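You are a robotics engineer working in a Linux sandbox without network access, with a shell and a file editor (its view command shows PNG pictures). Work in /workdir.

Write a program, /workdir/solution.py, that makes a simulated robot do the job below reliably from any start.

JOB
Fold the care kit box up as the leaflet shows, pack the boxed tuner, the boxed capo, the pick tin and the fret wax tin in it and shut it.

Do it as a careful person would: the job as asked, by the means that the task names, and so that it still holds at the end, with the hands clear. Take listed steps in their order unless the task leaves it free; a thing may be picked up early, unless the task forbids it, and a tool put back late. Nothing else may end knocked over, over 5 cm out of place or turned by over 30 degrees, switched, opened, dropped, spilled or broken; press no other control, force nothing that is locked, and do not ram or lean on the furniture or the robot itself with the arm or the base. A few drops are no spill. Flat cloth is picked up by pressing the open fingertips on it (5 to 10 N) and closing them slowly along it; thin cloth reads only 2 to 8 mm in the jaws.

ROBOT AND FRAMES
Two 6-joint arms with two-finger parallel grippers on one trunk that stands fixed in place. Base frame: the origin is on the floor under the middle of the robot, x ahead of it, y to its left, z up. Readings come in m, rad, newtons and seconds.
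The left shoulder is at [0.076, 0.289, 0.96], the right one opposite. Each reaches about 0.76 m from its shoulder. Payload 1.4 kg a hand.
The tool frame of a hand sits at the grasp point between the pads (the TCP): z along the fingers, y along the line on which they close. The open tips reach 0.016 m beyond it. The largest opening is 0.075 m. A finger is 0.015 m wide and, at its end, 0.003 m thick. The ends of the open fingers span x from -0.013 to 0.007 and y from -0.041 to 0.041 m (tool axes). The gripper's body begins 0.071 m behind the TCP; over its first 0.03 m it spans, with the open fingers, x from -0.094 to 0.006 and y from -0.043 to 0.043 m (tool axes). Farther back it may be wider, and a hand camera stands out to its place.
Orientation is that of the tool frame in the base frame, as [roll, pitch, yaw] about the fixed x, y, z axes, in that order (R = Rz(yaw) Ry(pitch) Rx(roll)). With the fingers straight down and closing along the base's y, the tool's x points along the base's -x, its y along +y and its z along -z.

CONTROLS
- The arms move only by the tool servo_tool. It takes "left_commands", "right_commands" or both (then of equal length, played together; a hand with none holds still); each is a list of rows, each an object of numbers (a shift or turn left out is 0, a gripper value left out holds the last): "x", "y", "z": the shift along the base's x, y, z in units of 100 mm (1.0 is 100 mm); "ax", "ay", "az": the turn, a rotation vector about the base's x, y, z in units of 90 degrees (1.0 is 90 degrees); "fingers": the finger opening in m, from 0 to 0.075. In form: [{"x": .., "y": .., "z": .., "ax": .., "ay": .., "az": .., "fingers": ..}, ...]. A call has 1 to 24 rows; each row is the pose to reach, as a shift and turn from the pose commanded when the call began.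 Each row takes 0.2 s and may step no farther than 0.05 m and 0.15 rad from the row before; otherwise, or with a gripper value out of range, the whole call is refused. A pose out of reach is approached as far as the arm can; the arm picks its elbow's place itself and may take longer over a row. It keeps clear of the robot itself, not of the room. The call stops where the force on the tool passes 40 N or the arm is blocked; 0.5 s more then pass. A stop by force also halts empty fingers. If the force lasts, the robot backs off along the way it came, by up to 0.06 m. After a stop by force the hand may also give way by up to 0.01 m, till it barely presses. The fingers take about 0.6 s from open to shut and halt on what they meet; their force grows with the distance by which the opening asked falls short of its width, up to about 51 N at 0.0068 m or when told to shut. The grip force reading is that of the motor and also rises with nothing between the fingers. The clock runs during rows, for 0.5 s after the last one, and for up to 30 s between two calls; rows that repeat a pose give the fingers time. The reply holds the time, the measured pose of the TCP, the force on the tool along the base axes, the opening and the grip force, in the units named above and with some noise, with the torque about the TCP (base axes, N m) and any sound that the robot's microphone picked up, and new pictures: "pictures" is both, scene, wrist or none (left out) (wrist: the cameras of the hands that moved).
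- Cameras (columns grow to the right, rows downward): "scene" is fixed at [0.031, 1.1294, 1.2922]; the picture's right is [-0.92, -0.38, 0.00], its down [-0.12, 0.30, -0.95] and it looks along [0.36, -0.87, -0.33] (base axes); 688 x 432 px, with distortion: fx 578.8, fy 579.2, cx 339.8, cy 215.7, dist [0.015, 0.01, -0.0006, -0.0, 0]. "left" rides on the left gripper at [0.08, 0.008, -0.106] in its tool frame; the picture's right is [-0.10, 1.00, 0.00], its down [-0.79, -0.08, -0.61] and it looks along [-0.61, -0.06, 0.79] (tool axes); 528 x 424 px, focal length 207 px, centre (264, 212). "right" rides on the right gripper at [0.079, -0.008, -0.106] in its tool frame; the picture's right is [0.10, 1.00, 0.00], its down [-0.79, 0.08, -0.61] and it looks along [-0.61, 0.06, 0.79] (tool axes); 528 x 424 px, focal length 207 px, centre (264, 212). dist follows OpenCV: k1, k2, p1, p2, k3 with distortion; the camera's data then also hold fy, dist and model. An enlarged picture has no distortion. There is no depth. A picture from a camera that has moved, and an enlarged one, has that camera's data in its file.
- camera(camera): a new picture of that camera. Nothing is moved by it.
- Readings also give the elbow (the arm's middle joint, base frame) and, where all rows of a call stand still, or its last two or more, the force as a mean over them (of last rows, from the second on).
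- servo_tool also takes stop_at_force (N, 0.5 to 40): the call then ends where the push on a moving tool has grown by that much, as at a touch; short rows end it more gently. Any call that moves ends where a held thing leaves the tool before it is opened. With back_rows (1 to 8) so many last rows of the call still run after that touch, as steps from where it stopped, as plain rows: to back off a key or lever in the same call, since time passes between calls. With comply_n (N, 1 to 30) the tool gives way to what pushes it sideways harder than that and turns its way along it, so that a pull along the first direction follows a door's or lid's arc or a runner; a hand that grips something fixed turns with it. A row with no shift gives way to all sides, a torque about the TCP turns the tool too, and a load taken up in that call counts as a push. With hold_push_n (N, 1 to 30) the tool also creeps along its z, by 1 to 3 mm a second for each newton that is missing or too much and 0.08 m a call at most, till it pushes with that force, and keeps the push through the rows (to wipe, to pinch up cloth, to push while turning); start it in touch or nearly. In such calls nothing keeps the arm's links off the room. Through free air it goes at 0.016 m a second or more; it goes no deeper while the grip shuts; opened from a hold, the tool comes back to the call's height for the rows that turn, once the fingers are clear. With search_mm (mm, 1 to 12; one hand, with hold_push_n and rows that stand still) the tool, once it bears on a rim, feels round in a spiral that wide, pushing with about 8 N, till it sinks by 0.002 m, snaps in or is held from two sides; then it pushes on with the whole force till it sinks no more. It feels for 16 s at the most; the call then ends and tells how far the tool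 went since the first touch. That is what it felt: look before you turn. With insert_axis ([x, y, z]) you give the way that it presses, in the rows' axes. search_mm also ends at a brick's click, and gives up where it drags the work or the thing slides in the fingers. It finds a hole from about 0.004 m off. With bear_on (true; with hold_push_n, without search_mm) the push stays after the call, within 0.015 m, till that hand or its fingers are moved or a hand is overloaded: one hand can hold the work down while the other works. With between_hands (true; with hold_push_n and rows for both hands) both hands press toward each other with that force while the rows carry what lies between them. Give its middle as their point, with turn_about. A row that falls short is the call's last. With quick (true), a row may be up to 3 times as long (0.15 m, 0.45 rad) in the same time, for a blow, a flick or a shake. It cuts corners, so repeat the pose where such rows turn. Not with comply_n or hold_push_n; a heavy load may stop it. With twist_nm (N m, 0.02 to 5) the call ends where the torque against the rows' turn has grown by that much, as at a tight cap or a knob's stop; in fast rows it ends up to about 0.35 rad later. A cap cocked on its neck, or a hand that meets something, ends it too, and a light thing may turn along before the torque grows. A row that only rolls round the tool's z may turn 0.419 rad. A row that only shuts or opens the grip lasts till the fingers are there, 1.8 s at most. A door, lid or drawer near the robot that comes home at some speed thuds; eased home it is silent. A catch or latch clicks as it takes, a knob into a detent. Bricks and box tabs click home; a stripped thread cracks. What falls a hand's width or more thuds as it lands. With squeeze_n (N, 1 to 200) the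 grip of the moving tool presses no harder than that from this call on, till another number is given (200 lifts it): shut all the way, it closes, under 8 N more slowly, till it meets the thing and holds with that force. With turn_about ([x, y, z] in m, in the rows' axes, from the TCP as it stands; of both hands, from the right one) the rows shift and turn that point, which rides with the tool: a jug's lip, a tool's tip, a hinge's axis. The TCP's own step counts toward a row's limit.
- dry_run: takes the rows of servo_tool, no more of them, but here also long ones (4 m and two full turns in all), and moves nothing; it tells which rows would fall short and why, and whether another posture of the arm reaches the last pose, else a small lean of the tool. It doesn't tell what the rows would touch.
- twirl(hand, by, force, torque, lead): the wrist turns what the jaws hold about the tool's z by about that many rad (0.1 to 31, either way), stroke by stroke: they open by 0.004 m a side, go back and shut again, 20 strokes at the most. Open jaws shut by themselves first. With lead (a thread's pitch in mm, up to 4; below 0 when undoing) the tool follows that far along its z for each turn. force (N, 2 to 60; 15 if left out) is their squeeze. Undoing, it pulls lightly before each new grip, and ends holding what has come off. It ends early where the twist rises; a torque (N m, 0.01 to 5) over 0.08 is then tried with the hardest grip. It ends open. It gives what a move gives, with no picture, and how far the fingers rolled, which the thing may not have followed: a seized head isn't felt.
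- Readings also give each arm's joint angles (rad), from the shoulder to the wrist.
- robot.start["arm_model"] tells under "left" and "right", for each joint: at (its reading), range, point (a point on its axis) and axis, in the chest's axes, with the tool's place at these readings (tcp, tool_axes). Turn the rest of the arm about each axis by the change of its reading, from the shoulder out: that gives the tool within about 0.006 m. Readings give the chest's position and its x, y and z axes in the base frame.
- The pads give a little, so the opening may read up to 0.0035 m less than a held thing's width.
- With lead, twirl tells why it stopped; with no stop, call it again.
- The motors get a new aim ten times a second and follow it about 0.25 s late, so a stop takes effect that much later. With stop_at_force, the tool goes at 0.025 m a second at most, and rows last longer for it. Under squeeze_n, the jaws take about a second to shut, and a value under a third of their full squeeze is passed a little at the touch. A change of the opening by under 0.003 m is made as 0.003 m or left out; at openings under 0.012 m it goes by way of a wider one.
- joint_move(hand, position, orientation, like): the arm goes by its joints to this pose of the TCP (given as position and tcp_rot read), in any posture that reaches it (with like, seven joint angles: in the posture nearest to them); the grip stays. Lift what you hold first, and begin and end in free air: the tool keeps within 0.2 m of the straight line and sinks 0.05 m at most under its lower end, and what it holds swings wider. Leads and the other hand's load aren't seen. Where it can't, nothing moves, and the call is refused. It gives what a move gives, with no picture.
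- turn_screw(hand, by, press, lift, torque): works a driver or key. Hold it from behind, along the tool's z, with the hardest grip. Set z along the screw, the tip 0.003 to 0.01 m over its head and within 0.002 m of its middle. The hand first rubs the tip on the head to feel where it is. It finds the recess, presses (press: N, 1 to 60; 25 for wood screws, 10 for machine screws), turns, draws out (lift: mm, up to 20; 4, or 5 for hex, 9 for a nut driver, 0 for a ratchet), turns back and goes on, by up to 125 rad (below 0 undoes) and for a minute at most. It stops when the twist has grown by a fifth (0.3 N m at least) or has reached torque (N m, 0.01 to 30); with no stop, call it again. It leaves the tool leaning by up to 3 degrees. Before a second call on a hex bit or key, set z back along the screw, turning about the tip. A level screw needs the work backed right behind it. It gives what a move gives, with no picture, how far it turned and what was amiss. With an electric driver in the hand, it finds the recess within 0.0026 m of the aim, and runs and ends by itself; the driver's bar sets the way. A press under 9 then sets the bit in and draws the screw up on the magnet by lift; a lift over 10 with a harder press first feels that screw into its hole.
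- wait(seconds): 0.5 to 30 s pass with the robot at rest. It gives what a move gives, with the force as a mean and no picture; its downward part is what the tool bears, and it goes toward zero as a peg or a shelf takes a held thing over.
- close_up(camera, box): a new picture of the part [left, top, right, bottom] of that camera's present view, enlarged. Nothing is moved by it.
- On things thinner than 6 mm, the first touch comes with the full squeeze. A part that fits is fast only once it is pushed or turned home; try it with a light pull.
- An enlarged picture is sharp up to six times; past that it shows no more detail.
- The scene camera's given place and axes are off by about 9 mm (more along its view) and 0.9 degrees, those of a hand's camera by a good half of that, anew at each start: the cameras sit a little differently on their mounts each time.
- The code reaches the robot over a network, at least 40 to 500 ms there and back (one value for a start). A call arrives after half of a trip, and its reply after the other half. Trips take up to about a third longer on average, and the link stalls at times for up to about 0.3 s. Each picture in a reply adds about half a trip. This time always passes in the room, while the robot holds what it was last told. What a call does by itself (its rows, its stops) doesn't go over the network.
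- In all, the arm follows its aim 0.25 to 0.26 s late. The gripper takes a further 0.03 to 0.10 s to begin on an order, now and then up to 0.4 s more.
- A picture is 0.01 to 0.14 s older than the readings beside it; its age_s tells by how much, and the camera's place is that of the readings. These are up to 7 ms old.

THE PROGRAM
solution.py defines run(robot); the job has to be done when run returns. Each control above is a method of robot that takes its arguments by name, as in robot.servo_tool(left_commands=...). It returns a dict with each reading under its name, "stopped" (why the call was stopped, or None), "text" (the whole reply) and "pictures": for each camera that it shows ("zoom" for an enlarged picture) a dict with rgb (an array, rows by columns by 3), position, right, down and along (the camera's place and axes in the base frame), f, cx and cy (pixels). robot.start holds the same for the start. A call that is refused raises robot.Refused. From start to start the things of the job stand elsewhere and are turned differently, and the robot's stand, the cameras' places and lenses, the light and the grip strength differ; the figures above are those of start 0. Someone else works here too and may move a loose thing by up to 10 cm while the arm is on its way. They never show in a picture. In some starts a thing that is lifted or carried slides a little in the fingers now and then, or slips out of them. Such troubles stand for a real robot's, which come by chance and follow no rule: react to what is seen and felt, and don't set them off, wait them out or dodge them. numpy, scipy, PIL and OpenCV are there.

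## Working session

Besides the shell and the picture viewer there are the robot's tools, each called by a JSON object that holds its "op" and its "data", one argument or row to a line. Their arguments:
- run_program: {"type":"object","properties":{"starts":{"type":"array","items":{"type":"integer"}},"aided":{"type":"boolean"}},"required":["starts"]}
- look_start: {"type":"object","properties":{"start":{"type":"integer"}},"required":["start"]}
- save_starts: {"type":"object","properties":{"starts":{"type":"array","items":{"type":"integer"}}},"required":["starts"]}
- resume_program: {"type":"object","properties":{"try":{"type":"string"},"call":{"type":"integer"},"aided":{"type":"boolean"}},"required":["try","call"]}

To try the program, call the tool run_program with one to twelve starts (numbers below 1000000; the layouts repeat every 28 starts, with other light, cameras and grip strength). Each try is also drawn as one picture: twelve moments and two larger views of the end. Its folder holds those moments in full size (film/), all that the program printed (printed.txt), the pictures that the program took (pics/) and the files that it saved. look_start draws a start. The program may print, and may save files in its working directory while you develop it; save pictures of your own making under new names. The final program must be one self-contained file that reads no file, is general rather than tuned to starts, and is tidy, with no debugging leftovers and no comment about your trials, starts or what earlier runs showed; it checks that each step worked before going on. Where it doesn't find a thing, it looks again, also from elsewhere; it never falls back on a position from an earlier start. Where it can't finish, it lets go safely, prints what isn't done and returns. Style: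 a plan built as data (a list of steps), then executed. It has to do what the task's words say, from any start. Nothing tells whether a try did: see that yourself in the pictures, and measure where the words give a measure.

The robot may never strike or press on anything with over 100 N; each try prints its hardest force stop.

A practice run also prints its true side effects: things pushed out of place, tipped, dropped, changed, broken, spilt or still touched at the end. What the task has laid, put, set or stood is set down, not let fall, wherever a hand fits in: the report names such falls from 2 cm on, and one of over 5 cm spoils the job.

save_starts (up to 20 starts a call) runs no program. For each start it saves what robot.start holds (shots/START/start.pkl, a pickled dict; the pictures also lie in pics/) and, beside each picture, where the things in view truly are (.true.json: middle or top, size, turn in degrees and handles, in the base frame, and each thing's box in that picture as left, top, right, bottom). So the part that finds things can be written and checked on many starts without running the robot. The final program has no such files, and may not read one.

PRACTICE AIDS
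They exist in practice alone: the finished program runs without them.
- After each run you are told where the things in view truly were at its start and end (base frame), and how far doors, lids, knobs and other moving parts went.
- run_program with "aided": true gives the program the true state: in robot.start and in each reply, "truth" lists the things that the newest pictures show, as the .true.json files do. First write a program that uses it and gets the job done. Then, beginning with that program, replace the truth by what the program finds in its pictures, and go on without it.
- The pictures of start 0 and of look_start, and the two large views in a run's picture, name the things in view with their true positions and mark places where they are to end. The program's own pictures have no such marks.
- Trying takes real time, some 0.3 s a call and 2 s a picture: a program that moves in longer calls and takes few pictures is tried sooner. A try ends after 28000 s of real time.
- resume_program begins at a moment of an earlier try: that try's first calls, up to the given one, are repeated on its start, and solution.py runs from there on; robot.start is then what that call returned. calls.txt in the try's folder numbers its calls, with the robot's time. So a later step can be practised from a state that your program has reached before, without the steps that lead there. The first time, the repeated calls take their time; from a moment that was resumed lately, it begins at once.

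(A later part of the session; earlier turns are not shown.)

```bash
cd /workdir && cat src/c_see.py src/d_rig.py src/e_job.py
```

```text
class Camera:
    def __init__(self,R,t,f,centre): self.R,self.t,self.f,self.centre=R,t,f,centre
    def moved(self,x): return Camera(rot(x[3:6])@self.R,self.t+x[:3],self.f,self.centre)
    def carried(self,p,R): return Camera(R@self.R,p+R@self.t,self.f,self.centre)
    def local(self,points): return (points-self.t)@self.R
    def pixels(self,points):
        q=self.local(points)
        return q[...,:2]/np.maximum(q[...,2:],1e-3)*self.f+self.centre
    def on_level(self,uv,z):
        """Where the rays through these pixels meet the level z."""
        uv=(np.asarray(uv,float)-self.centre)/self.f; d=np.concatenate([uv,np.ones_like(uv[...,:1])],-1)@self.R.T
        return self.t+d*(z-self.t[2])/np.minimum(d[...,2:],-1e-3)
    def fill(self,image,polygon,value):
        """Draws a flat polygon, cut off just before the lens."""
        q=self.local(polygon); near=0.02; kept=[]
        for a,b in zip(q,np.roll(q,-1,0)):
            if a[2]>=near: kept.append(a)
            if (a[2]>=near)!=(b[2]>=near): kept.append(a+(b-a)*(near-a[2])/(b[2]-a[2]))
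        if len(kept)>2:
            q=np.array(kept)
            cv2.fillPoly(image,[np.round((q[:,:2]/q[:,2:]*self.f+self.centre)*8).astype(np.int32)],value,shift=3)
    def fill_hull(self,image,points):
        points=points[self.local(points)[:,2]>0.01]
        if len(points)>2: cv2.fillConvexPoly(image,cv2.convexHull(np.round(np.clip(self.pixels(points),-4000,4000)).astype(np.int32)),1)
def corners(xs,ys,zs): return np.array([[x,y,z] for x in xs for y in ys for z in zs])
def hand_solids(opening):
    """Convex solids, in tool axes, that together cover a gripper."""
    sections=[(0,-0.011,0.003),(0.028,-0.033,0.008),(0.055,-0.06,0.018),(0.072,-0.093,0.022)]
    solids=[corners((-0.093,0.005),(-0.045,0.045),(-0.058,-0.088)),corners((-0.075,-0.013),(-0.03,0.03),(-0.088,-0.2))]
    for s in(1,-1):
        rings=[corners((back,0.005),(s*opening/2,s*(opening/2+thick)),[TIP-up]) for up,back,thick in sections]
        solids+=[np.r_[rings[0],rings[1]],np.concatenate(rings[1:])]
    return solids
def sample(image,uv):
    uv=uv.astype(np.float32)
    return cv2.remap(image,uv[...,0],uv[...,1],cv2.INTER_LINEAR,borderMode=cv2.BORDER_REPLICATE)
def find_edges(feature,hidden,uv,normals,reach):
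    """The pixels along the normals at which the feature falls most, and the sizes of these falls."""
    steps=np.arange(-reach-2,reach+3); grid=uv[:,None]+steps[None,:,None]*normals[:,None]
    profile=sample(feature,grid); fall=(profile[:,:-2]-profile[:,2:])*(sample(hidden,grid)[:,1:-1]==0)
    k=np.argmax(fall[:,1:-1]*(1-0.4*(steps[2:-2]/reach)**2),1)+1; i=np.arange(len(k))
    a,b,c=fall[i,k-1],fall[i,k],fall[i,k+1]
    offset=steps[k+1]+np.clip(0.5*(a-c)/np.minimum(a-2*b+c,-1e-6),-1,1)
    return uv+offset[:,None]*normals,b
class View:
    """A hand camera's picture with the arm's state at that moment."""
    def __init__(self,arm,picture,read,bent,opening,other):
        self.arm,self.bent,self.opening,self.other=arm,bent,opening,other
        self.rgb=np.asarray(picture['rgb']); self.shape=self.rgb.shape[:2]; p,R=read
        axes=np.array([picture['right'],picture['down'],picture['along']]).T
        self.mount=Camera(R.T@axes,R.T@(picture['position']-p),picture['f'],vec(picture['cx'],picture['cy'])-0.5)
        self.smooth=cv2.GaussianBlur(self.rgb.astype(np.float32),(0,0),0.7)
        self.warmth=np.log((self.smooth[...,0]+15)/(self.smooth[...,2]+15))
        self.light=np.log(self.smooth.sum(2)+60)
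    def on_tool(self,x=None):
        x=self.arm.x if x is None else x
        camera=self.mount.moved(x[9:15]); camera.f*=1+x[15]
        return camera
    def camera(self,x=None): return self.on_tool(x).carried(*self.arm.pose(self.bent,x))
    def hidden(self,grow=4):
        """Mask of what the two hands cover."""
        own=np.zeros(self.shape,np.uint8); far=own.copy(); p,R,opening=self.other
        for solid in hand_solids(self.opening): self.on_tool().fill_hull(own,solid)
        for solid in hand_solids(opening)+[corners((-0.02,0.1),(-0.02,0.02),(-0.1,-0.13))]: self.camera().fill_hull(far,p+solid@R.T)
        return cv2.dilate(own,None,iterations=grow)|cv2.dilate(far,None,iterations=grow+4)
    def finger_edges(self):
        """Points on the outlines of the open fingers' ends: in tool axes, where they show, and their normals."""
        camera=self.on_tool(); up=np.arange(0.002,0.026,0.002); n=len(up); half=self.opening/2; found=[]
        shifts=np.stack(np.meshgrid(*[np.arange(-26,27)]*2),-1).reshape(-1,1,2)
        for s in(1,-1):
            outer=np.c_[np.full(n,0.005),s*(half+0.0032+0.18*up),TIP-up]; inner=np.c_[-0.01-0.7*up,np.full(n,s*(half+0.0011)),TIP-up]
            points=np.r_[outer,inner,[[0.005,s*(half+0.0012),TIP]]]; uv=camera.pixels(points)
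            a,b=unit(uv[n-1]-uv[0]),unit(uv[2*n-1]-uv[n])
            normals=np.array([[s*a[1],-s*a[0]]]*n+[[-s*b[1],s*b[0]]]*n+[[0,-1]])
            score=np.clip(sample(self.light,uv+shifts+2*normals)-sample(self.light,uv+shifts-2*normals),-0.5,0.5)
            uv=uv+shifts[np.argmax(score.mean(1)+0.15*score[:,-1])]
            seen,size=find_edges(-self.light,np.zeros(self.shape,np.uint8),uv,normals,3); ok=size>0.15
            found.append((points[ok],seen[ok],normals[ok]))
        return [np.concatenate(part) for part in zip(*found)]
def card_outline(camera,frames,hidden):
    """Points of the card's edges that show against the background: panel names, unfolded points, pixel normals."""
    card=np.zeros(hidden.shape,np.uint8); size=np.array(hidden.shape[::-1]); names,points,normals=[],[],[]
    for name,(R,t) in frames.items(): camera.fill(card,PANELS[name].outline@R.T+t,1)
    for name,(R,t) in frames.items():
        panel=PANELS[name]; flat=panel.points+Z*HALF*np.sign((camera.t-t)@R[:,2]); room=flat@R.T+t; uv=camera.pixels(room)
        along=camera.pixels(room+np.cross(Z,panel.normals)@R.T*0.001)-uv; n=along[:,::-1]*[1,-1]
        n*=np.sign(np.sum(n*(camera.pixels(room+panel.normals@R.T*0.001)-uv),1))[:,None]/(np.linalg.norm(n,axis=1)[:,None]+1e-9)
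        def at(image,d,uv=uv,n=n): return image[tuple(np.clip(np.round(uv+d*n).astype(int),0,size-1).T[::-1])]
        ok=(camera.local(room)[:,2]>0.04)&(uv>5).all(1)&(uv<size-6).all(1)
        ok&=(at(card,3)==0)&(at(card,6)==0)&(at(card,-3)==1)&(at(hidden,0)==0)
        names+=[name]*ok.sum(); points.append(flat[ok]); normals.append(n[ok])
    return np.array(names),np.concatenate(points),np.concatenate(normals)
def match_outline(view,camera,frames,hidden,reach):
    """The card's outline points with the picture's edges nearest to them, and how many were sought."""
    names,points,normals=card_outline(camera,frames,hidden)
    if not len(names): return names,points,normals,normals,0
    seen,size=find_edges(view.warmth,hidden,camera.pixels(placed(frames,names,points)),normals,reach); ok=size>0.06
    return names[ok],points[ok],seen[ok],normals[ok],len(ok)
def misses(camera,points,seen,normals): return np.sum((camera.pixels(points)-seen)*normals,1)
def search_blank(view):
    """Coarse place and yaw of the flat blank anywhere on the table, with a score."""
    cell=0.004; camera=view.camera(); xs,ys=np.arange(0.05,0.85,cell),np.arange(-0.75,0.75,cell)
    grid=np.stack(np.meshgrid(xs,ys,[BOARD_Z],indexing='ij'),-1)[:,:,0]; uv=camera.pixels(grid)
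    known=((uv>0).all(2)&(uv<np.array(view.shape[::-1])-1).all(2)&(sample(view.hidden(14),uv)==0)).astype(np.float32)
    top=sample(view.warmth,uv)*known
    local=cv2.GaussianBlur(top,(0,0),5)/(cv2.GaussianBlur(known,(0,0),5)+1e-6)
    contrast=np.clip(top-local,-0.12,0.12)*known; best=(-1,)
    for yaw in range(-30,31,3):
        shape=np.zeros((181,181),np.uint8)
        for panel in PANELS.values():
            cv2.fillPoly(shape,[np.round((panel.outline@turn(Z,yaw).T)[:,1::-1]/cell+90).astype(np.int32)],1)
        shape=cv2.morphologyEx(shape,cv2.MORPH_CLOSE,None).astype(np.float32); kernel=shape-cv2.GaussianBlur(shape,(0,0),5)
        score=cv2.filter2D(contrast,-1,kernel/np.abs(kernel).sum(),borderType=cv2.BORDER_CONSTANT)
        i,j=np.unravel_index(np.argmax(score),score.shape)
        best=max(best,(score[i,j],xs[i],ys[j],yaw))
    return best
def align(view,frames,span):
    """Fits the camera's pose to the card from an aim up to span degrees off; gives the matched edge points or None."""
    start=view.camera(); hidden=view.hidden(10); names,points,normals=card_outline(start,frames,hidden)
    if len(names)<25: return None
    room=placed(frames,names,points); soft=cv2.GaussianBlur(view.warmth,(0,0),2.5); steps=np.arange(-span,span+1)
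    def score(x):
        uv=start.moved(x).pixels(room)[None]
        return np.clip(sample(soft,uv-5*normals)-sample(soft,uv+5*normals),-0.3,0.3).mean()
    x=max((np.r_[0,0,0,start.R@np.radians(w)] for w in corners(steps,steps,steps[::2]*0.7)),key=score)
    for reach in(14,10,7,5,3,3):
        names,points,seen,normals,sought=match_outline(view,start.moved(x),frames,hidden,reach)
        if len(names)<20: return None
        room=placed(frames,names,points)
        x,r,_=solve(lambda y:misses(start.moved(y),room,seen,normals),x,np.r_[[0.015]*3,[0.07]*3],reach/3)
    ok=np.abs(r)<1.2
    return (points[ok],seen[ok],normals[ok]) if ok.sum()>max(20,0.55*sought) else None
def calibrate(arms,shots,place):
    """Fits both arms' errors and the flat blank's place (x, y, yaw) to all the shots (view, card edges, finger edges)."""
    def residuals(x):
        R,t=turn(Z,x[34]),vec(x[32],x[33],BOARD_Z+HALF); out=[]
        for view,(points,seen,normals),fingers in shots:
            own=x[:16] if view.arm.h=='left' else x[16:32]
            out+=[misses(view.camera(own),points@R.T+t,seen,normals)*0.4,misses(view.on_tool(own),*fingers)]
        return np.concatenate(out)
    x=np.r_[arms['left'].x,arms['right'].x,place]; prior=np.r_[Arm.PRIOR,Arm.PRIOR,place]
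    for scale in(30,8,2,1): x,r,_=solve(residuals,x,np.r_[Arm.SIGMA,Arm.SIGMA,0.05,0.05,10],scale,prior,2)
    arms['left'].x,arms['right'].x=x[:16],x[16:32]
    return x[32:],float(np.median(np.abs(r)))
class Goal:
    """A true tool pose with an opening, and a force that the tool is to exert at a point in its own axes."""
    def __init__(self,p,R,opening,force=(0,0,0),at=(0,0,TIP)):
        self.p,self.R,self.opening,self.force,self.at=np.array(p,float),R,opening,np.array(force,float),np.array(at,float)
    def but(self,**changes): return Goal(**{**vars(self),**changes})
    def shifted(self,d): return self.but(p=self.p+d)
    def toward(self,o,u):
        def mix(a,b): return a+(b-a)*u
        return Goal(mix(self.p,o.p),rot(rotvec(o.R@self.R.T)*u)@self.R,o.opening,mix(self.force,o.force),mix(self.at,o.at))
    def gap(self,o): return np.linalg.norm(o.p-self.p)+0.001*np.linalg.norm(o.force-self.force),np.linalg.norm(rotvec(o.R@self.R.T))
def finger_end(R,opening,finger):
    """In tool axes, the lowest spot on the end of one finger (+1 or -1 along the tool's y, 0 for the middle)."""
    return vec(-0.002-0.006*np.tanh(R[2,0]*12),finger*opening/2,TIP)
def tip_goal(point,R,opening=0.0,finger=0,force=(0,0,0)):
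    """The goal that puts a finger's end at a point."""
    at=finger_end(R,opening,finger)
    return Goal(point-R@at,R,opening,force,at)
class Rig:
    """Both arms, moved and read in true coordinates."""
    def __init__(self,robot):
        self.robot,self.reply=robot,robot.start; self.arms={h:Arm(h) for h in SIDE}
        self.command={h:self.read(h) for h in SIDE}; self.trim={h:np.zeros(6) for h in SIDE}
        self.goal={h:Goal(*self.pose(h),OPEN) for h in SIDE}; self.carrying=False
    def read(self,h): return np.array(self.reply[h+'_position']),Rotation.from_euler('xyz',self.reply[h+'_tcp_rot']).as_matrix()
    def opening(self,h): return self.reply[h+'_opening']
    def grip(self,h): return self.reply[h+'_gripper_force']
    def bent(self,h): return self.arms[h].bent(inverse(h,*self.read(h))[0],inverse(h,*self.command[h])[0])
    def pose(self,h): return self.arms[h].pose(self.bent(h))
    def tip(self,h,finger=0):
        p,R=self.pose(h)
        return p+R@finger_end(R,self.opening(h),finger)
    def view(self,h):
        """The hand camera's picture of the last reply, or else a new one."""
        pictures=self.reply.get('pictures') or {}
        picture=pictures[h] if h in pictures else self.robot.camera(camera=h)['pictures'][h]
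        return View(self.arms[h],picture,self.read(h),self.bent(h),self.opening(h),(*self.pose(OTHER[h]),self.opening(OTHER[h])))
    def row(self,h,goal,trim):
        _,command,margin=self.arms[h].aim(goal.p,goal.R,goal.force,goal.at)
        if margin<0: raise Trouble(f'the {h} hand cannot reach {goal.p.round(3)}')
        return (*chain(h,command+trim)[:2],goal.opening)
    def move(self,step=0.035,hold=1,look=False,squeeze=None,**paths):
        """Takes each named hand through its goal or list of goals; step is the way made in one row."""
        paths={h:[self.goal[h]]+(g if isinstance(g,list) else [g]) for h,g in paths.items()}; rows={h:[] for h in paths}
        for i in range(1,max(map(len,paths.values()))):
            legs={h:(g[min(i-1,len(g)-1)],g[min(i,len(g)-1)]) for h,g in paths.items()}
            n=max(1,*(int(np.ceil(max(a.gap(b)[0]/step,a.gap(b)[1]/min(0.13,step*8)))) for a,b in legs.values()))
            for h,(a,b) in legs.items():
                for j in range(1,n+1):
                    self.trim[h]=self.trim[h]*max(0,1-a.gap(b)[0]/n/0.03)
                    rows[h].append(self.row(h,a.toward(b,j/n),self.trim[h]))
        for h in paths: self.goal[h]=paths[h][-1]
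        return self.play(rows,hold,look,squeeze)
    def settle(self,*hands,look=False):
        """Takes out what the joints' friction has left of the way to the goals."""
        for h in hands:
            g=self.goal[h]; error=self.arms[h].aim(g.p,g.R,g.force,g.at)[0]-inverse(h,*self.read(h))[0]
            self.trim[h]=self.trim[h]+np.clip(error,-0.03,0.03)*0.8
        return self.play({h:[self.row(h,self.goal[h],self.trim[h])] for h in hands},1,look,None)
    def follow(self,h,goal,limit=20,loose=vec(0,0,0)):
        """Takes a loaded fingertip to the goal, making up for what the load bends the arm, but not along loose."""
        self.goal[h]=goal
        for _ in range(4):
            self.play({h:[self.row(h,goal,self.trim[h])]},1,False,None)
            if np.linalg.norm(self.reply[h+'_contact_force'])>limit: return False
            p,R=self.pose(h); miss=goal.p+goal.R@goal.at-p-R@goal.at; left=loose*(miss@loose)
            error=inverse(h,goal.p-left,goal.R)[0]-inverse(h,p,R)[0]
            self.trim[h]=self.trim[h]+np.clip(error,-0.03,0.03)*0.7
            if np.linalg.norm(miss-left)<0.003 and np.abs(error).max()<0.04: break
        return True
    def play(self,rows,hold,look,squeeze):
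        """Sends rows of commanded poses, split where they step too far; tells whether they all ran."""
        last={h:(*self.command[h],None) for h in rows}; fine={h:[] for h in rows}
        for poses in zip(*rows.values()):
            legs={h:(Goal(*last[h]),Goal(*pose)) for h,pose in zip(rows,poses)}
            n=max(1,*(int(np.ceil(max(a.gap(b)[0]/0.048,a.gap(b)[1]/0.145))) for a,b in legs.values()))
            for h,(a,b) in legs.items(): fine[h]+=[a.toward(b,(j+1)/n) for j in range(n)]
            last=dict(zip(rows,poses))
        for goals in fine.values(): goals+=[goals[-1]]*hold
        count=max(map(len,fine.values())); first=0
        while first<count:
            call={'pictures':'wrist'} if look and first+24>=count else {}
            if squeeze: call['squeeze_n']=squeeze
            for h,goals in fine.items():
                p,R=self.command[h]
                call[h+'_commands']=[dict(zip(('x','y','z','ax','ay','az','fingers'),map(float,np.r_[(g.p-p)*10,rotvec(g.R@R.T)*2/np.pi,np.clip(g.opening,0,OPEN)]))) for g in goals[first:first+24]]
            self.reply=self.robot.servo_tool(**call); why=self.reply['stopped']
            if why or any('reach' in key for key in self.reply):
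                for h in fine: self.command[h]=self.read(h)
                if why and 'left the tool' in why and not self.carrying:
                    done=int(why.split('row ')[1].split()[0].strip(':')) if 'row ' in why else 24
                    return self.play({h:[(g.p,g.R,g.opening) for g in goals[min(first+done,count)-1:]] for h,goals in fine.items()},0,look,squeeze)
                for h in fine: self.trim[h]=np.zeros(6); self.goal[h]=Goal(*self.pose(h),self.goal[h].opening)
                raise Trouble(why or 'an arm fell short of its path')
            for h,goals in fine.items(): g=goals[first:first+24][-1]; self.command[h]=(g.p,g.R)
            first+=24
def finger_balls():
    """Balls (x, y beyond the pad, z, radius) that fill one finger."""
    balls=[]
    for up in np.arange(0.0015,0.07,0.007):
        back=np.interp(up,[0,0.02,0.055,0.07],[-0.011,-0.027,-0.06,-0.09]); r=np.interp(up,[0,0.028,0.065],[0.0015,0.0036,0.01])
        balls+=[(x,r,TIP-up,r) for x in np.linspace(back+r,0.005-r,int((0.005-back)/(0.006+r))+1)]
    return np.array(balls)
FINGER=finger_balls()
PALM=np.array([(x,y,-0.073,0.017) for x in(-0.08,-0.056,-0.032,-0.008) for y in(-0.03,0,0.03)]+[(-0.044,0,z,0.03) for z in(-0.1,-0.125,-0.15,-0.175)]+[(0.086,0,-0.115,0.026)]+[(x,0,-0.115,0.012) for x in(0,0.02,0.04,0.06)])
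def arm_balls(h,goal):
    """Balls (place and radius) that fill an arm, the fingers' first, and how far the joints stay from their limits."""
    q,margin=inverse(h,goal.p,goal.R); _,_,axes,(_,shoulder,elbow,knuckle,wrist,_)=chain(h,q)
    hand=np.concatenate([FINGER*[1,s,1,1]+[0,s*goal.opening/2,0,0] for s in(1,-1)]+[PALM]); hand[:,:3]=hand[:,:3]@goal.R.T+goal.p
    motor=axes[4]*SIDE[h]; fore=elbow+rot(-axes[1]*0.74)@(knuckle-elbow)*0.28
    rods=((shoulder,elbow,0.04,8),(fore,knuckle,0.04,8),(knuckle-axes[3]*0.02,knuckle+axes[3]*0.02,0.034,2),(wrist+motor*0.035,wrist+motor*0.066,0.033,2),(knuckle,wrist+motor*0.035,0.027,3))
    return np.concatenate([hand]+[np.c_[np.linspace(a,b,n),np.full(n,r)] for a,b,r,n in rods]),margin
def platform_gap(balls):
    beyond=np.maximum(np.c_[balls[:,0]-0.162,np.abs(balls[:,1])-0.43,np.abs(balls[:,2]-0.839)-0.029],0)
    return np.min(np.linalg.norm(beyond,axis=1)-balls[:,3])
def ball_gap(a,b): return np.min(cdist(a[:,:3],b[:,:3])-a[:,3:]-b[:,3])
def card_gap(balls,frames,skip=()):
    gaps=[1]
    for name,(R,t) in frames.items():
        if name not in skip:
            local=(balls[:,:3]-t)@R; outline=PANELS[name].outline
            gaps.append(np.min(np.linalg.norm(local-np.clip(local,outline.min(0),outline.max(0)),axis=1)-balls[:,3])-HALF)
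    return min(gaps)
def clearance(h,goal):
    """How far a goal keeps from the arm's limits and from the robot's platform; it is usable above zero."""
    balls,margin=arm_balls(h,goal)
    return min(margin-0.1,platform_gap(balls)-0.03)
def within_reach(h,goal):
    """The nearest usable goal on the way from this one to the middle of the arm's range."""
    middle=vec(0.38,0.2*SIDE[h],goal.p[2])
    for u in np.linspace(0,1,21):
        g=goal.but(p=goal.p+(middle-goal.p)*u)
        if clearance(h,g)>0: return g
    return None
class Job:
    def __init__(self,robot):
        self.rig=Rig(robot); self.R,self.t=np.eye(3),vec(0,0,BOARD_Z+HALF); self.angles={}
    def at(self,x,y,z=0):
        """A point given in mm from the middle of the box's floor."""
        return self.t+self.R@vec(x,y,z+1.5)/1000
    def axes(self,yaw,lean_x=0,lean_y=0): return self.R@hand_axes(yaw,lean_x,lean_y)
    def park_goal(self,h): return Goal((0.34,0.42*SIDE[h],0.95),DOWN,OPEN)
    def park(self,*hands):
        self.rig.move(**{h:[self.rig.goal[h].but(p=vec(*self.rig.goal[h].p[:2],max(self.rig.goal[h].p[2],0.86)),force=(0,0,0)),self.park_goal(h)] for h in hands},step=0.045,hold=0)
    def find_blank(self):
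        rig=self.rig
        score,x,y,yaw=max(search_blank(rig.view(h)) for h in SIDE)
        self.R,self.t=turn(Z,yaw),vec(x,y,BOARD_Z+HALF); shots=[]
        for h,s in SIDE.items():
            self.park(OTHER[h])
            for dx,dy,z,yaw,lean_x,lean_y in((0,0.05,0.92,0,0,0),(-0.02,-0.03,0.85,40,-20,-15),(0,0.13,0.85,0,-10,30),(-0.09,0.05,0.84,-70,15,10),(0.08,0,0.84,-90,-28,0),(0,0,0.87,-100,-5,20)):
                goal=within_reach(h,Goal((x+dx,y-0.04+s*dy,z),hand_axes(s*yaw,lean_x,s*lean_y),OPEN))
                if goal is None: continue
                rig.move(**{h:goal},step=0.045,hold=2,look=True); view=rig.view(h)
                edges=align(view,panel_frames(self.R,self.t,{}),8)
                if edges: shots.append((view,edges,view.finger_edges()))
        place,miss=calibrate(rig.arms,shots,vec(x,y,np.degrees(rotvec(self.R)[2])))
        self.R,self.t=turn(Z,place[2]),vec(*place[:2],BOARD_Z+HALF)
        for h in SIDE: rig.goal[h]=Goal(*rig.pose(h),OPEN)
        print('calibrated',len(shots),place,miss)
        self.park('right')
    def track(self,h,free=(),shift=0.006,reaches=(12,8,5,3,3)):
        """Corrects the box's place, and the angles of the free panels, by the hand's picture."""
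        view=self.rig.view(h); camera=view.camera(); hidden=view.hidden(); yaw=rotvec(self.R)[2]
        def state(x): return rot((yaw+x[2])*Z),self.t+vec(x[0],x[1],0),{**self.angles,**{n:self.angles.get(n,0)+a for n,a in zip(free,x[9:])}}
        sigma=np.r_[shift,shift,shift*7,[0.001]*3,[0.005]*3,[15]*len(free)]; x=np.zeros(len(sigma))
        for reach in reaches:
            names,points,seen,normals,sought=match_outline(view,camera.moved(x[3:9]),panel_frames(*state(x)),hidden,reach)
            if len(names)<15: return 0
            x,r,spread=solve(lambda y:misses(camera.moved(y[3:9]),placed(panel_frames(*state(y)),names,points),seen,normals),x,sigma,reach/3,rounds=2)
        self.R,self.t,self.angles=state(x)
        self.note(view,camera.moved(x[3:9]))
        return np.sum(np.abs(r)<1.2)/sought
    def note(self,view,camera): pass
```

```bash
cd /workdir && cat dev/f_fold.py
```

```text
def cos(a): return np.cos(np.radians(a))
def sin(a): return np.sin(np.radians(a))
class Swing:
    """The plane in which a flap turns, so many mm along its crease."""
    def __init__(self,frames,name,along):
        panel=PANELS[name]; R,t=frames[panel.parent]
        self.origin=t+R@(panel.crease+np.abs(panel.axis)*along/1000); self.out,self.up,self.axis=R@panel.outward,R[:,2],R@panel.axis
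    def ray(self,angle): return self.out*cos(angle)+self.up*sin(angle)
    def way(self,angle): return self.ray(angle+90)
    def back(self,angle,radius): return self.origin+self.ray(angle)*radius-self.way(angle)*HALF
def jaws_along(direction,finger):
    """Fingers down, with this finger on the side to which the direction points."""
    y=unit(direction*[1,1,0])*finger
    return np.array([np.cross(y,-Z),y,-Z]).T
EAR=0.002
class Contact:
    """A spot on the card that a fingertip pushes one way with some force, and the card's shape at that moment."""
    def __init__(self,point,way,push,frames): self.point,self.way,self.push,self.frames=point,way,push,frames
    def leading(self,R,opening,finger,up=0.0):
        """The spot of the finger, so far above its end, that goes first; finger 0 stands for the closed pair."""
        u=np.tanh(5*self.way@R); back,thick=0.011+0.77*up,0.003+0.21*up
        y=finger*(opening+thick)/2+u[1]*thick*(1-abs(finger)/2)
        return vec((0.005-back)/2+u[0]*(0.005+back)/2,y,TIP-up)
    def goal(self,R,opening,finger):
        at=self.leading(R,opening,finger)
        return Goal(self.point-R@at,R,opening,self.way*self.push,at)
    def usable(self,h,name,R,opening,finger):
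        """Whether the fingertip, and nothing else of the arm, would touch the card."""
        if (self.leading(R,opening,finger)-self.leading(R,opening,finger,0.03))@(self.way@R)<-0.0015: return False
        balls,margin=arm_balls(h,self.goal(R,opening,finger)); n=len(FINGER)
        idle=np.delete(balls,np.arange(n*(finger<0),n*(1+(finger<=0))),0)
        return margin>0.12 and platform_gap(balls)>0.028 and card_gap(balls,self.frames,[name])>0.003 and card_gap(idle,{name:self.frames[name]})>0.005
def search_axes(h,usable,stages):
    """The hand's axes at each stage of a stroke, with the least leaning and turning, and their cost."""
    grid=corners(np.arange(-135,136,22.5),(-30,-20,-10,0,10,20),SIDE[h]*vec(-10,0,10,20,30,40))
    axes=np.array([hand_axes(*g) for g in grid]); lean=np.hypot(grid[:,1],grid[:,2])/2/stages
    turns=np.degrees(np.arccos(np.clip((np.einsum('aij,bij->ab',axes,axes)-1)/2,-1,1)))
    queue=sorted((cost,(i,)) for i,cost in enumerate(lean)); seen=set()
    while queue:
        cost,route=heapq.heappop(queue); k,i=len(route)-1,route[-1]
        if (k,i) in seen: continue
        seen.add((k,i))
        if not usable(k,axes[i]): continue
        if k==stages-1: return cost,axes[list(route)]
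        for j in np.flatnonzero(turns[i]<33):
            if (k+1,j) not in seen: heapq.heappush(queue,(cost+lean[j]+turns[i,j]**2/400,route+(j,)))
    return None
def backed(goal,distance): return goal.but(p=goal.p-goal.R[:,2]*distance,force=(0,0,0))
def joint_path(h,a,b):
    """Goals from a to b along which the joints turn evenly."""
    qa,qb=inverse(h,a.p,a.R)[0],inverse(h,b.p,b.R)[0]; n=int(np.abs(qb-qa).max()/0.35)+1
    return [Goal(*chain(h,qa+(qb-qa)*(i+1)/n)[:2],b.opening) for i in range(n)]
class Folder(Dbg):
    def park(self,*hands):
        for h in hands:
            if self.rig.goal[h].gap(self.park_goal(h))[0]>0.01: self.travel(h,self.park_goal(h))
    def frames(self,**angles): return panel_frames(self.R,self.t,{**self.angles,**angles})
    def holds(self,h,spots,avoid):
        """Ways for a hand to press on one of the spots, the best first; avoid lists the card's shapes meanwhile."""
        s=SIDE[h]; out=[]
        for rank,(name,x,y) in enumerate(spots):
            R,t=self.frames()[name]; point=t+R@vec(x/1000,y/1000,HALF*np.sign(R[2,2]))
            for yaw in(-90,-45,0,45,90):
                for lean_x in(-20,0,15):
                    for lean_y in(0,15,30,42):
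                        goal=tip_goal(point,self.axes(-s*yaw,lean_x,s*lean_y),force=-Z*24); balls,margin=arm_balls(h,goal)
                        room=min(margin-0.12,platform_gap(balls)-0.028)
                        if room>0:
                            room=min(card_gap(balls[balls[:,2]>point[2]+0.008],f) for f in avoid)
                            if room>0.004: out.append((rank*4+np.hypot(lean_x,lean_y)/3-min(room,0.012)*1000,goal,balls))
        return sorted(out,key=lambda c:c[0])
    def pair(self,works,spots,avoid):
        """The best of the ways to work (cost, hand, goals), with a hold for the other hand that keeps clear of it."""
        holds={}; best=None
        for cost,h,goals,extra in sorted(works,key=lambda w:w[0]):
            if best and cost>best[0]+12: break
            arms=[arm_balls(h,g) for g in goals]
            if min(min(m-0.12,platform_gap(b)-0.028) for b,m in arms)<0: continue
            if h not in holds: holds[h]=self.holds(OTHER[h],spots,avoid)
            swept=np.concatenate([b for b,_ in arms])
            for price,hold,balls in holds[h]:
                if ball_gap(swept,balls)>0.033:
                    if best is None or cost+price<best[0]: best=(cost+price,h,hold,extra)
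                    break
        if best is None: raise Trouble('no way for the two hands to reach')
        return best[1:]
    def travel(self,h,goal,look=False):
        """Takes a hand up, across and down to the goal."""
        rig=self.rig; here=rig.goal[h]; high=0.835
        def lifted(g): return g.but(p=vec(*g.p[:2],max(g.p[2],high)),force=(0,0,0))
        rig.move(**{h:[lifted(here)]+joint_path(h,lifted(here),lifted(goal))+[goal]},step=0.04,look=look)
    def press(self,h,hold,wanted=27):
        """Sets a fingertip on the card and bears down till the readings tell the wanted force."""
        rig=self.rig; self.travel(h,hold.but(force=(0,0,0)).shifted(Z*0.008)); push=11
        for _ in range(3):
            rig.move(**{h:hold.but(force=-Z*push)},step=0.008); lack=wanted-np.linalg.norm(rig.reply[h+'_contact_force'])
            if lack<4: break
            push+=lack*0.6
    def alone(self,works):
        """The best of the ways to work (cost, hand, goals) that one hand can reach."""
        for cost,h,goals,extra in sorted(works,key=lambda w:w[0]):
            if all(min(m-0.12,platform_gap(b)-0.028)>0 for b,m in(arm_balls(h,g) for g in goals)): return h,extra
        raise Trouble('out of reach')
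    def stances(self,name,alongs):
        """Hands, swings, outer fingers and hand axes for working on a flap, with their costs."""
        for rank,(h,along) in enumerate(alongs):
            s=Swing(self.frames(),name,along)
            for finger in(1,-1):
                for lean in(0,12,-12,22,-22,32,-32):
                    R=turn(s.out,lean)@jaws_along(s.out,finger)
                    yield rank*2+abs(lean)+self.rig.goal[h].gap(Goal(s.origin,R,0))[1]*3,h,s,finger,R
    def pry(self,name,width,inner,alongs,top):
        """Starts a flat flap: one finger bears on the card, the other grips the flap's edge, and the hand rocks."""
        rig=self.rig; rest=self.angles.get(name,0); span=inner+width*cos(rest); wide=min(OPEN,span+0.007)
        def stand(s,R,finger,tilt,opening,press,above=0,creep=0):
            return tip_goal(s.origin-s.out*(inner-creep)+Z*(HALF+above),turn(s.axis,tilt)@R,opening,-finger,-Z*press)
        works=[(cost,h,[stand(s,R,f,-2.5,wide,0,above=0.06),stand(s,R,f,-2.5,wide,0),stand(s,R,f,top,span,0)],(s,R,f)) for cost,h,s,f,R in self.stances(name,alongs)]
        works=[w for w in works if card_gap(np.concatenate([b[b[:,2]>BOARD_Z+0.03] for b in(arm_balls(w[1],g)[0] for g in w[2])]),self.frames())>-0.009]
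        h,(s,R,finger)=self.alone(works); print(name,h,finger,np.degrees(rotvec(R@DOWN)).round())
        self.park(OTHER[h])
        self.travel(h,stand(s,R,finger,-2.5,wide,0,above=0.006)); rig.settle(h)
        middle=finger_end(R,0,0)
        rig.move(**{h:stand(s,R,finger,-2.5,wide,24).but(at=middle)},step=0.008,hold=0); print(self.local(rig.tip(h,-finger)),self.local(rig.tip(h,finger)))
        rig.move(**{h:stand(s,R,finger,-2.5,span,24).but(at=middle,opening=span-0.005)},squeeze=22,hold=3); self.say('grip',h,name,-finger)
        path=[]
        for u in np.linspace(0,1,6):
            t=top*u; rise=(width*sin(rest+3)+inner*sin(t))/width; gap=inner*cos(t)+width*np.sqrt(1-rise**2)-0.005*u
            path.append(stand(s,R,finger,t,gap,24,creep=0.005*u).but(opening=gap-0.005))
        rig.move(**{h:path},hold=0,look=True); self.say(f'tilt {gap:.3f}',h,name,-finger)
        rig.move(**{h:[stand(s,R,finger,top,OPEN,20,creep=0.005)]*2+[stand(s,R,finger,top,OPEN,0,0.003,0.005),stand(s,R,finger,0,OPEN,0,0.06)]},look=True); self.cheat(); print(self.track(h),self.t); self.say('up',h,name)
    def fold_over(self,name,width,crease,alongs,spots,top,dwell=8):
        """Pushes a started flap over its crease while the other hand holds the card down."""
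        rig=self.rig; rest=self.angles[name]
        def route(s,R,finger):
            R=turn(s.axis,-7)@R
            def on_edge(a):
                force=s.way(a)*(0.017*crease*(a-rest/2)/width+0.3)-s.ray(a)*np.interp(a,(30,55),(5,0))
                return tip_goal(s.back(a,width)-Z*min(0.012,width*sin(rest)-0.002),R,0.06,finger,force)
            def on_face(a):
                r=width-0.011
                return tip_goal(s.back(a,r),R,0.06,finger,s.way(a)*(0.013*crease*a/r))
            beside=on_edge(rest).but(force=(0,0,0)).shifted(s.out*0.007)
            return [beside.shifted(Z*0.035),beside]+[on_edge(a) for a in np.linspace(rest,85,8)]+[on_face(a) for a in np.linspace(95,top,6)]
        works=[(cost,h,[r[0].shifted(Z*0.03),r[1],r[9],r[-1]],(r,f)) for cost,h,s,f,R in self.stances(name,alongs) for r in[route(s,R,f)]]
        h,hold,(path,finger)=self.pair(works,spots,[self.frames(**{name:a}) for a in(rest,90,top)])
        print(name,h,finger,'hold',self.local(hold.p),np.degrees(rotvec(hold.R@DOWN)).round())
        self.travel(h,path[0]); self.press(OTHER[h],hold)
        rig.move(**{h:path[1:7]},step=0.008,hold=0,look=True); self.say('mid',h,name,finger)
        rig.move(**{h:path[7:]},step=0.012,hold=0,look=True); self.say('top',h,name,finger)
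        rig.robot.wait(seconds=dwell)
        rig.move(**{h:path[:-7:-1]+[path[-7].but(force=(0,0,0)).shifted(Z*0.04)]},look=True); self.say('free',h,name,finger)
        self.cheat(); print(self.track(h),self.t)
        self.park(OTHER[h])
    def slide(self,t,yaw):
        """Slides the flat blank to a new place under a fingertip of each hand."""
        rig=self.rig; R=turn(Z,yaw); paths={}
        for h,spot in(('left',vec(-0.01,0.06,HALF)),('right',vec(-0.01,-0.18,HALF))):
            a,b=self.t+self.R@spot,t+R@spot; pull=unit(b-a)*min(4.5,np.linalg.norm(b-a)*400)
            works=[(np.hypot(x,y),h,[tip_goal(p,axes) for p in(a+Z*0.08,a,b)],axes) for x in(0,-15,-30) for y in(0,15,30) for axes in[hand_axes(0,x,SIDE[h]*y)]]
            axes=self.alone(works)[1]
            paths[h]=[tip_goal(a+Z*0.007,axes),tip_goal(a,axes,force=-Z*11),tip_goal(a,axes,force=pull-Z*11),tip_goal(b,axes,force=pull-Z*11),tip_goal(b,axes,force=-Z*9),tip_goal(b+Z*0.004,axes),tip_goal(b+Z*0.09,axes,OPEN)]
            self.travel(h,paths[h][0])
        rig.move(**{h:p[1:-1] for h,p in paths.items()},step=0.01,hold=0); rig.move(**{h:p[-1] for h,p in paths.items()},look=True)
        self.R,self.t=R,t
        for h in SIDE: print(self.track(h,shift=0.015,reaches=(25,16,10,6,3,3)),self.t)
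        self.say('slid')
    def sweeps(self,name,contacts,hands):
        """Ways for a fingertip to push a panel through the contacts, as works for pair or alone."""
        works=[]
        for price,h in hands:
            for opening,finger in((0,0),(0.034,1),(0.034,-1)):
                found=search_axes(h,lambda k,R:contacts[k].usable(h,name,R,opening,finger),len(contacts))
                if found:
                    goals=[c.goal(R,opening,finger) for c,R in zip(contacts,found[1])]
                    works.append((price+found[0],h,[goals[0].shifted(Z*0.06),*goals],(found[1],opening,finger)))
        return works
    def fold_ear(self,name,top,dwell=8):
        """Sweeps an ear round with a fingertip while the other hand holds the card down."""
        rig=self.rig; rest=self.angles.get(name,0); sx,sy=np.sign(PANELS[name].outline[0,:2]); radius=0.042
        def contact(a,off=0.0):
            frames=self.frames(**{name:a,name[0]:np.interp(a,(60,130),(88,78))}); s=Swing(frames,name,sx*104)
            return Contact(s.back(a,radius)-s.way(a)*off,s.way(a),0 if off else EAR*(a-rest)*0.5/radius+0.5,frames)
        keys=np.linspace(rest,top,6)
        works=self.sweeps(name,[contact(a) for a in keys],[((SIDE[h]!=sy)*10,h) for h in SIDE])
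        spots=[('L',-20,-170),('L',-20,-240)] if sy>0 else [('W',-20,112),('I',-20,155),('L',-20,-250),('LF',-20,-290)]
        h,hold,(axes,*how)=self.pair(works,spots,[self.frames(**{name:a}) for a in(rest,90,top)])
        print(name,h,how,[np.degrees(rotvec(R@DOWN)).round().astype(int).tolist() for R in axes],'hold',self.local(hold.p),np.degrees(rotvec(hold.R@DOWN)).round())
        between=Slerp(keys,Rotation.from_matrix(axes))
        def goal(a,off=0.0): return contact(a,off).goal(between(a).as_matrix(),*how)
        path=[goal(a) for a in np.linspace(rest,top,16)]; back=[goal(a,0.006) for a in np.linspace(top,top*0.5,5)]
        beside=contact(rest,0.012+0.046*cos(self.angles[name[0]])).goal(axes[0],0.06*abs(how[1]),how[1])
        self.park(h); self.press(OTHER[h],hold); self.travel(h,beside.shifted(Z*0.05))
        rig.move(**{h:[beside,goal(rest,0.012)]+path},step=0.012,hold=0,look=True); self.say('top',h,f'{name} {name[0]}',how[1])
        rig.robot.wait(seconds=dwell)
        rig.move(**{h:back+[back[-1].shifted(Z*0.07)]},look=True); self.say('free',h,f'{name} {name[0]}')
        self.cheat(); print(self.track(h),self.t)
        self.park(OTHER[h],h)
    def set_upright(self,name):
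        """Closes the jaws over a side wall, which stands it up straight."""
        rig=self.rig
        def stand(s,R,opening,out=0.0): return tip_goal(s.origin+s.out*out+Z*0.012,turn(s.axis,3)@R,opening)
        works=[(cost,h,[stand(s,R,0.05).shifted(Z*0.06),stand(s,R,0.05)],(s,R)) for cost,h,s,f,R in self.stances(name,[('left',15),('right',-15)])]
        works=[w for w in works if card_gap(arm_balls(w[1],w[2][1])[0],self.frames(),[name])>0.003]
        h,(s,R)=self.alone(works); self.park(OTHER[h]); self.travel(h,stand(s,R,0.05,0.01).shifted(Z*0.05))
        rig.move(**{h:stand(s,R,0.05,0.01)},step=0.02,hold=0); rig.move(**{h:[stand(s,R,0.03)]+[stand(s,R,0.004)]*2},hold=3,look=True); self.say('pinch',h,name)
        rig.robot.wait(seconds=8)
        rig.move(**{h:[stand(s,R,0.04)]*3+[stand(s,R,0.04).shifted(Z*0.08)]},look=True); self.say('free',h,name); self.cheat(); print(self.track(h),self.t)
    def roll_front(self):
        """Rolls the front wall up and over the ears with one finger; the other then presses its tabs home."""
        rig=self.rig; h='left'; wide=0.065
        def on_inner(wall,top,inner,push,lean,yaw=0,opening=0.0):
            s=Swing(self.frames(W=wall,T=top,I=inner),'I',-20); slope=wall+top+inner
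            point=s.back(inner,0.0454)-s.ray(inner+max(0,72-slope))*0.012; point[2]=max(point[2],BOARD_Z+0.003)
            R=turn(Z,yaw)@self.axes(0,0,lean); at=vec(0.005,-opening/2-0.003*(slope<190),TIP)
            return Goal(point-R@at,R,opening,s.way(inner+max(0,55-slope))*push,at)
        def on_top(y,z,yaw,out,down):
            R=turn(Z,yaw)@self.axes(0,0,-28); at=vec(-0.003,wide/2,TIP)
            return Goal(self.at(37,y,z)-R@at,R,wide,self.R[:,1]*out-Z*down,at)
        curl=[on_inner(0,0,0,0,40).shifted(self.R[:,1]*d) for d in(0.012,-0.008)]+[on_inner(*k) for k in((0,12,12,5,36),(0,18,18,4,28),(2,22,30,4,22),(4,23,44,4,20))]
        rise=[on_inner(*k) for k in((6,23,58,4,20),(22,23,56,4,19),(40,22,54,3,15),(58,22,52,3,10),(72,22,55,3,6),(74,23,68,4,3),(76,23,84,5,0))]
        tuck=[on_inner(*k) for k in((78,23,86,5,-10,-25),(79,23,88,5,-18,-45,0.02),(80,23,92,5,-24,-52,0.042),(82,23,98,5,-28,-55,wide),(86,22,112,5,-28,-56,wide),(88,22,120,5,-28,-60,wide))]
        press=[on_top(*k) for k in((77,56,-61,3.7,4),(77,54,-62,3.7,7),(77,54,-65,3,12),(76,54,-70,2,16),(74,53,-75,1,18),(72,52,-80,0,20),(71,50,-84,0,20),(70,49,-88,0,20))]
        hold=self.pair([(0,h,[curl[0].shifted(Z*0.05),curl[0],rise[0],*rise[4:]],0)],[('base',x,y) for y in(-20,-35,-50) for x in(0,20,-20)],[self.frames()])[1]
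        later=self.pair([(0,h,[*tuck,press[-1]],0)],[('L',-20,-170),('L',-20,-240)],[self.frames()])[1]
        def go(goals,**how):
            for g in goals:
                ok=rig.follow(h,g,**how); self.audit(h,vec(0.005,g.opening/2,TIP),vec(0.005,-g.opening/2,TIP)); p,R=rig.pose(h); self.say(f'roll {self.local(g.p+g.R@g.at)}{self.local(p+R@g.at)} A{self.local(p+R@vec(0.005,-rig.opening(h)/2,TIP))}',h,'W T I F N FF NF',1)
                if not ok: break
        if self.stage not in('risen','landed'):
            self.travel(h,curl[0].shifted(Z*0.05)); self.press(OTHER[h],hold)
            rig.move(**{h:curl},step=0.01,hold=0); go(rise); self.mark('risen')
        if self.stage!='landed':
            rig.move(**{OTHER[h]:backed(hold,0.09)}); self.press(OTHER[h],later,15); go(tuck); self.mark('landed')
        go(press,limit=36,loose=Z)
        rig.robot.wait(seconds=3)
        back=[g.but(force=(0,0,0)).shifted(Z*0.004) for g in tuck[:2:-1]]
        rig.move(**{h:back+[back[-1].shifted(Z*0.07)]},step=0.008,look=True); self.say('free',h,'W T I F N FF NF',-1)
        self.cheat(); print(self.track(h),self.t)
        self.park(OTHER[h],h)
    def start_back(self,top=55):
        """Pinches a wing lightly and lifts the lid by it, which breaks the back wall's crease."""
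        rig=self.rig; h='right'
        def pinch(name,finger,lean,back,opening=0.0):
            R,t=self.frames(B=back)[name]; outward=PANELS[name].outward; point=t+R@(outward*0.11+vec(0,-0.232,0))
            across=R[:,2]*finger*outward[0]; fingers=turn(self.R[:,0],-lean-back*0.55)@-Z; fingers=unit(fingers-across*(fingers@across))
            return Goal(point-fingers*0.004,np.array([np.cross(across,fingers),across,fingers]).T,opening)
        works=[(abs(lean+10)+(name=='FW')*3,h,[pinch(name,f,lean,0,0.03).shifted(Z*0.05),pinch(name,f,lean,0,0.03),pinch(name,f,lean,top,0.03)],(name,f,lean)) for name in('NW','FW') for f in(1,-1) for lean in(-10,-20,0)]
        works=[w for w in works if all(card_gap(arm_balls(h,g)[0],self.frames(B=a),[w[3][0]])>0.003 for g,a in zip(w[2][1:],(0,top)))]
        h,hold,how=self.pair(works,[('base',0,-10),('base',0,20)],[self.frames()]); print(how,'hold',self.local(hold.p),np.degrees(rotvec(hold.R@DOWN)).round())
        self.travel(h,backed(pinch(*how,0,0.03),0.04)); self.press(OTHER[h],hold,15)
        rig.move(**{h:pinch(*how,0,0.03)},step=0.02); rig.move(**{h:pinch(*how,0)},squeeze=8,hold=6)
        rig.move(**{h:[pinch(*how,a) for a in np.linspace(0,top,8)]},step=0.02,look=True); self.say('lifted',h,'B L NW FW LF')
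        rig.robot.wait(seconds=8)
        rig.move(**{h:[pinch(*how,a) for a in np.linspace(top,top*0.45,4)]},step=0.02)
        free=pinch(*how,top*0.45,0.03); rig.move(**{h:[free]*4+[backed(free,0.06)]},squeeze=200,look=True); self.say('free',h,'B L NW FW LF'); self.cheat()
    def behind_lid(self,back,lid,push,lean_x=0,radius=0.143):
        """The goal at which the right hand's closed fingers push the lid's outer face."""
        slope=back+lid; s=Swing(self.frames(B=back,L=lid),'L',0); lean=np.interp(slope,(25,60,90,120,150),(42,32,22,22,22))
        point=s.back(lid,radius)-s.ray(lid+max(0,100-lean-slope))*0.016; R=self.axes(0,lean_x,-lean); at=vec(-0.003,0.003*(slope<170),TIP)
        return Goal(point-R@at,R,0.0,s.way(lid)*push,at)
    def raise_back(self):
        rig=self.rig; h='right'; back,lid=self.angles['B'],self.angles['L']
        path=[self.behind_lid(a,lid+8,1.5) for a in np.linspace(back,90,8)]; start=self.behind_lid(back-8,lid,0)
        self.travel(h,backed(start,0.045).shifted(Z*0.05)); rig.move(**{h:[backed(start,0.045),start]+path},step=0.02,look=True); self.say('up',h,'B L')
        rig.follow(h,path[-1]); rig.robot.camera(camera=h); self.say('up',h,'B L FB NB')
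        rig.robot.wait(seconds=8)
        away=[self.behind_lid(a,lid,0) for a in np.linspace(90,45,5)]
        rig.move(**{h:away+[backed(away[-1],0.06)]},step=0.02,look=True); self.say('free',h,'B L NW FW LF'); self.cheat(); self.park(h,OTHER[h])
    def shut(self):
        rig=self.rig; h='right'; back,lid=self.angles['B'],self.angles['L']
        def at(back,lid,push): return self.behind_lid(back,lid,push,radius=0.105)
        first=[self.behind_lid(a,lid+4,1.5) for a in np.linspace(back,70,3)]+[at(80,12,2),at(90,15,2.5),at(90,30,3)]; start=self.behind_lid(back-8,lid,0)
        rest=[at(90,a,3) for a in(45,55,65,72,79,85,90,93)]
        hold=self.pair([(0,h,[start,first[-1],rest[2],rest[-1]],0)],[('T',0,126)],[self.frames(B=90,L=a) for a in(35,60,75,90)])[1]
        self.press(OTHER[h],hold,14); self.travel(h,backed(start,0.045).shifted(Z*0.05)); rig.move(**{h:[backed(start,0.045),start]+first},step=0.02,look=True); self.say('shut',h,'B L NW FW LF')
        for g in rest:
            rig.follow(h,g); rig.robot.camera(camera='left'); self.say(f'shut',h,'B L NW FW LF')
        rig.robot.wait(seconds=10); self.mark('down')
        g=rig.goal[h].but(force=(0,0,0))
        for z in(0.005,0.015,0.04,0.1): rig.move(**{h:g.shifted(Z*z)},step=0.01); rig.robot.camera(camera='left'); self.say('free',h,'B L NW FW LF')
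        self.park(h,OTHER[h])
```

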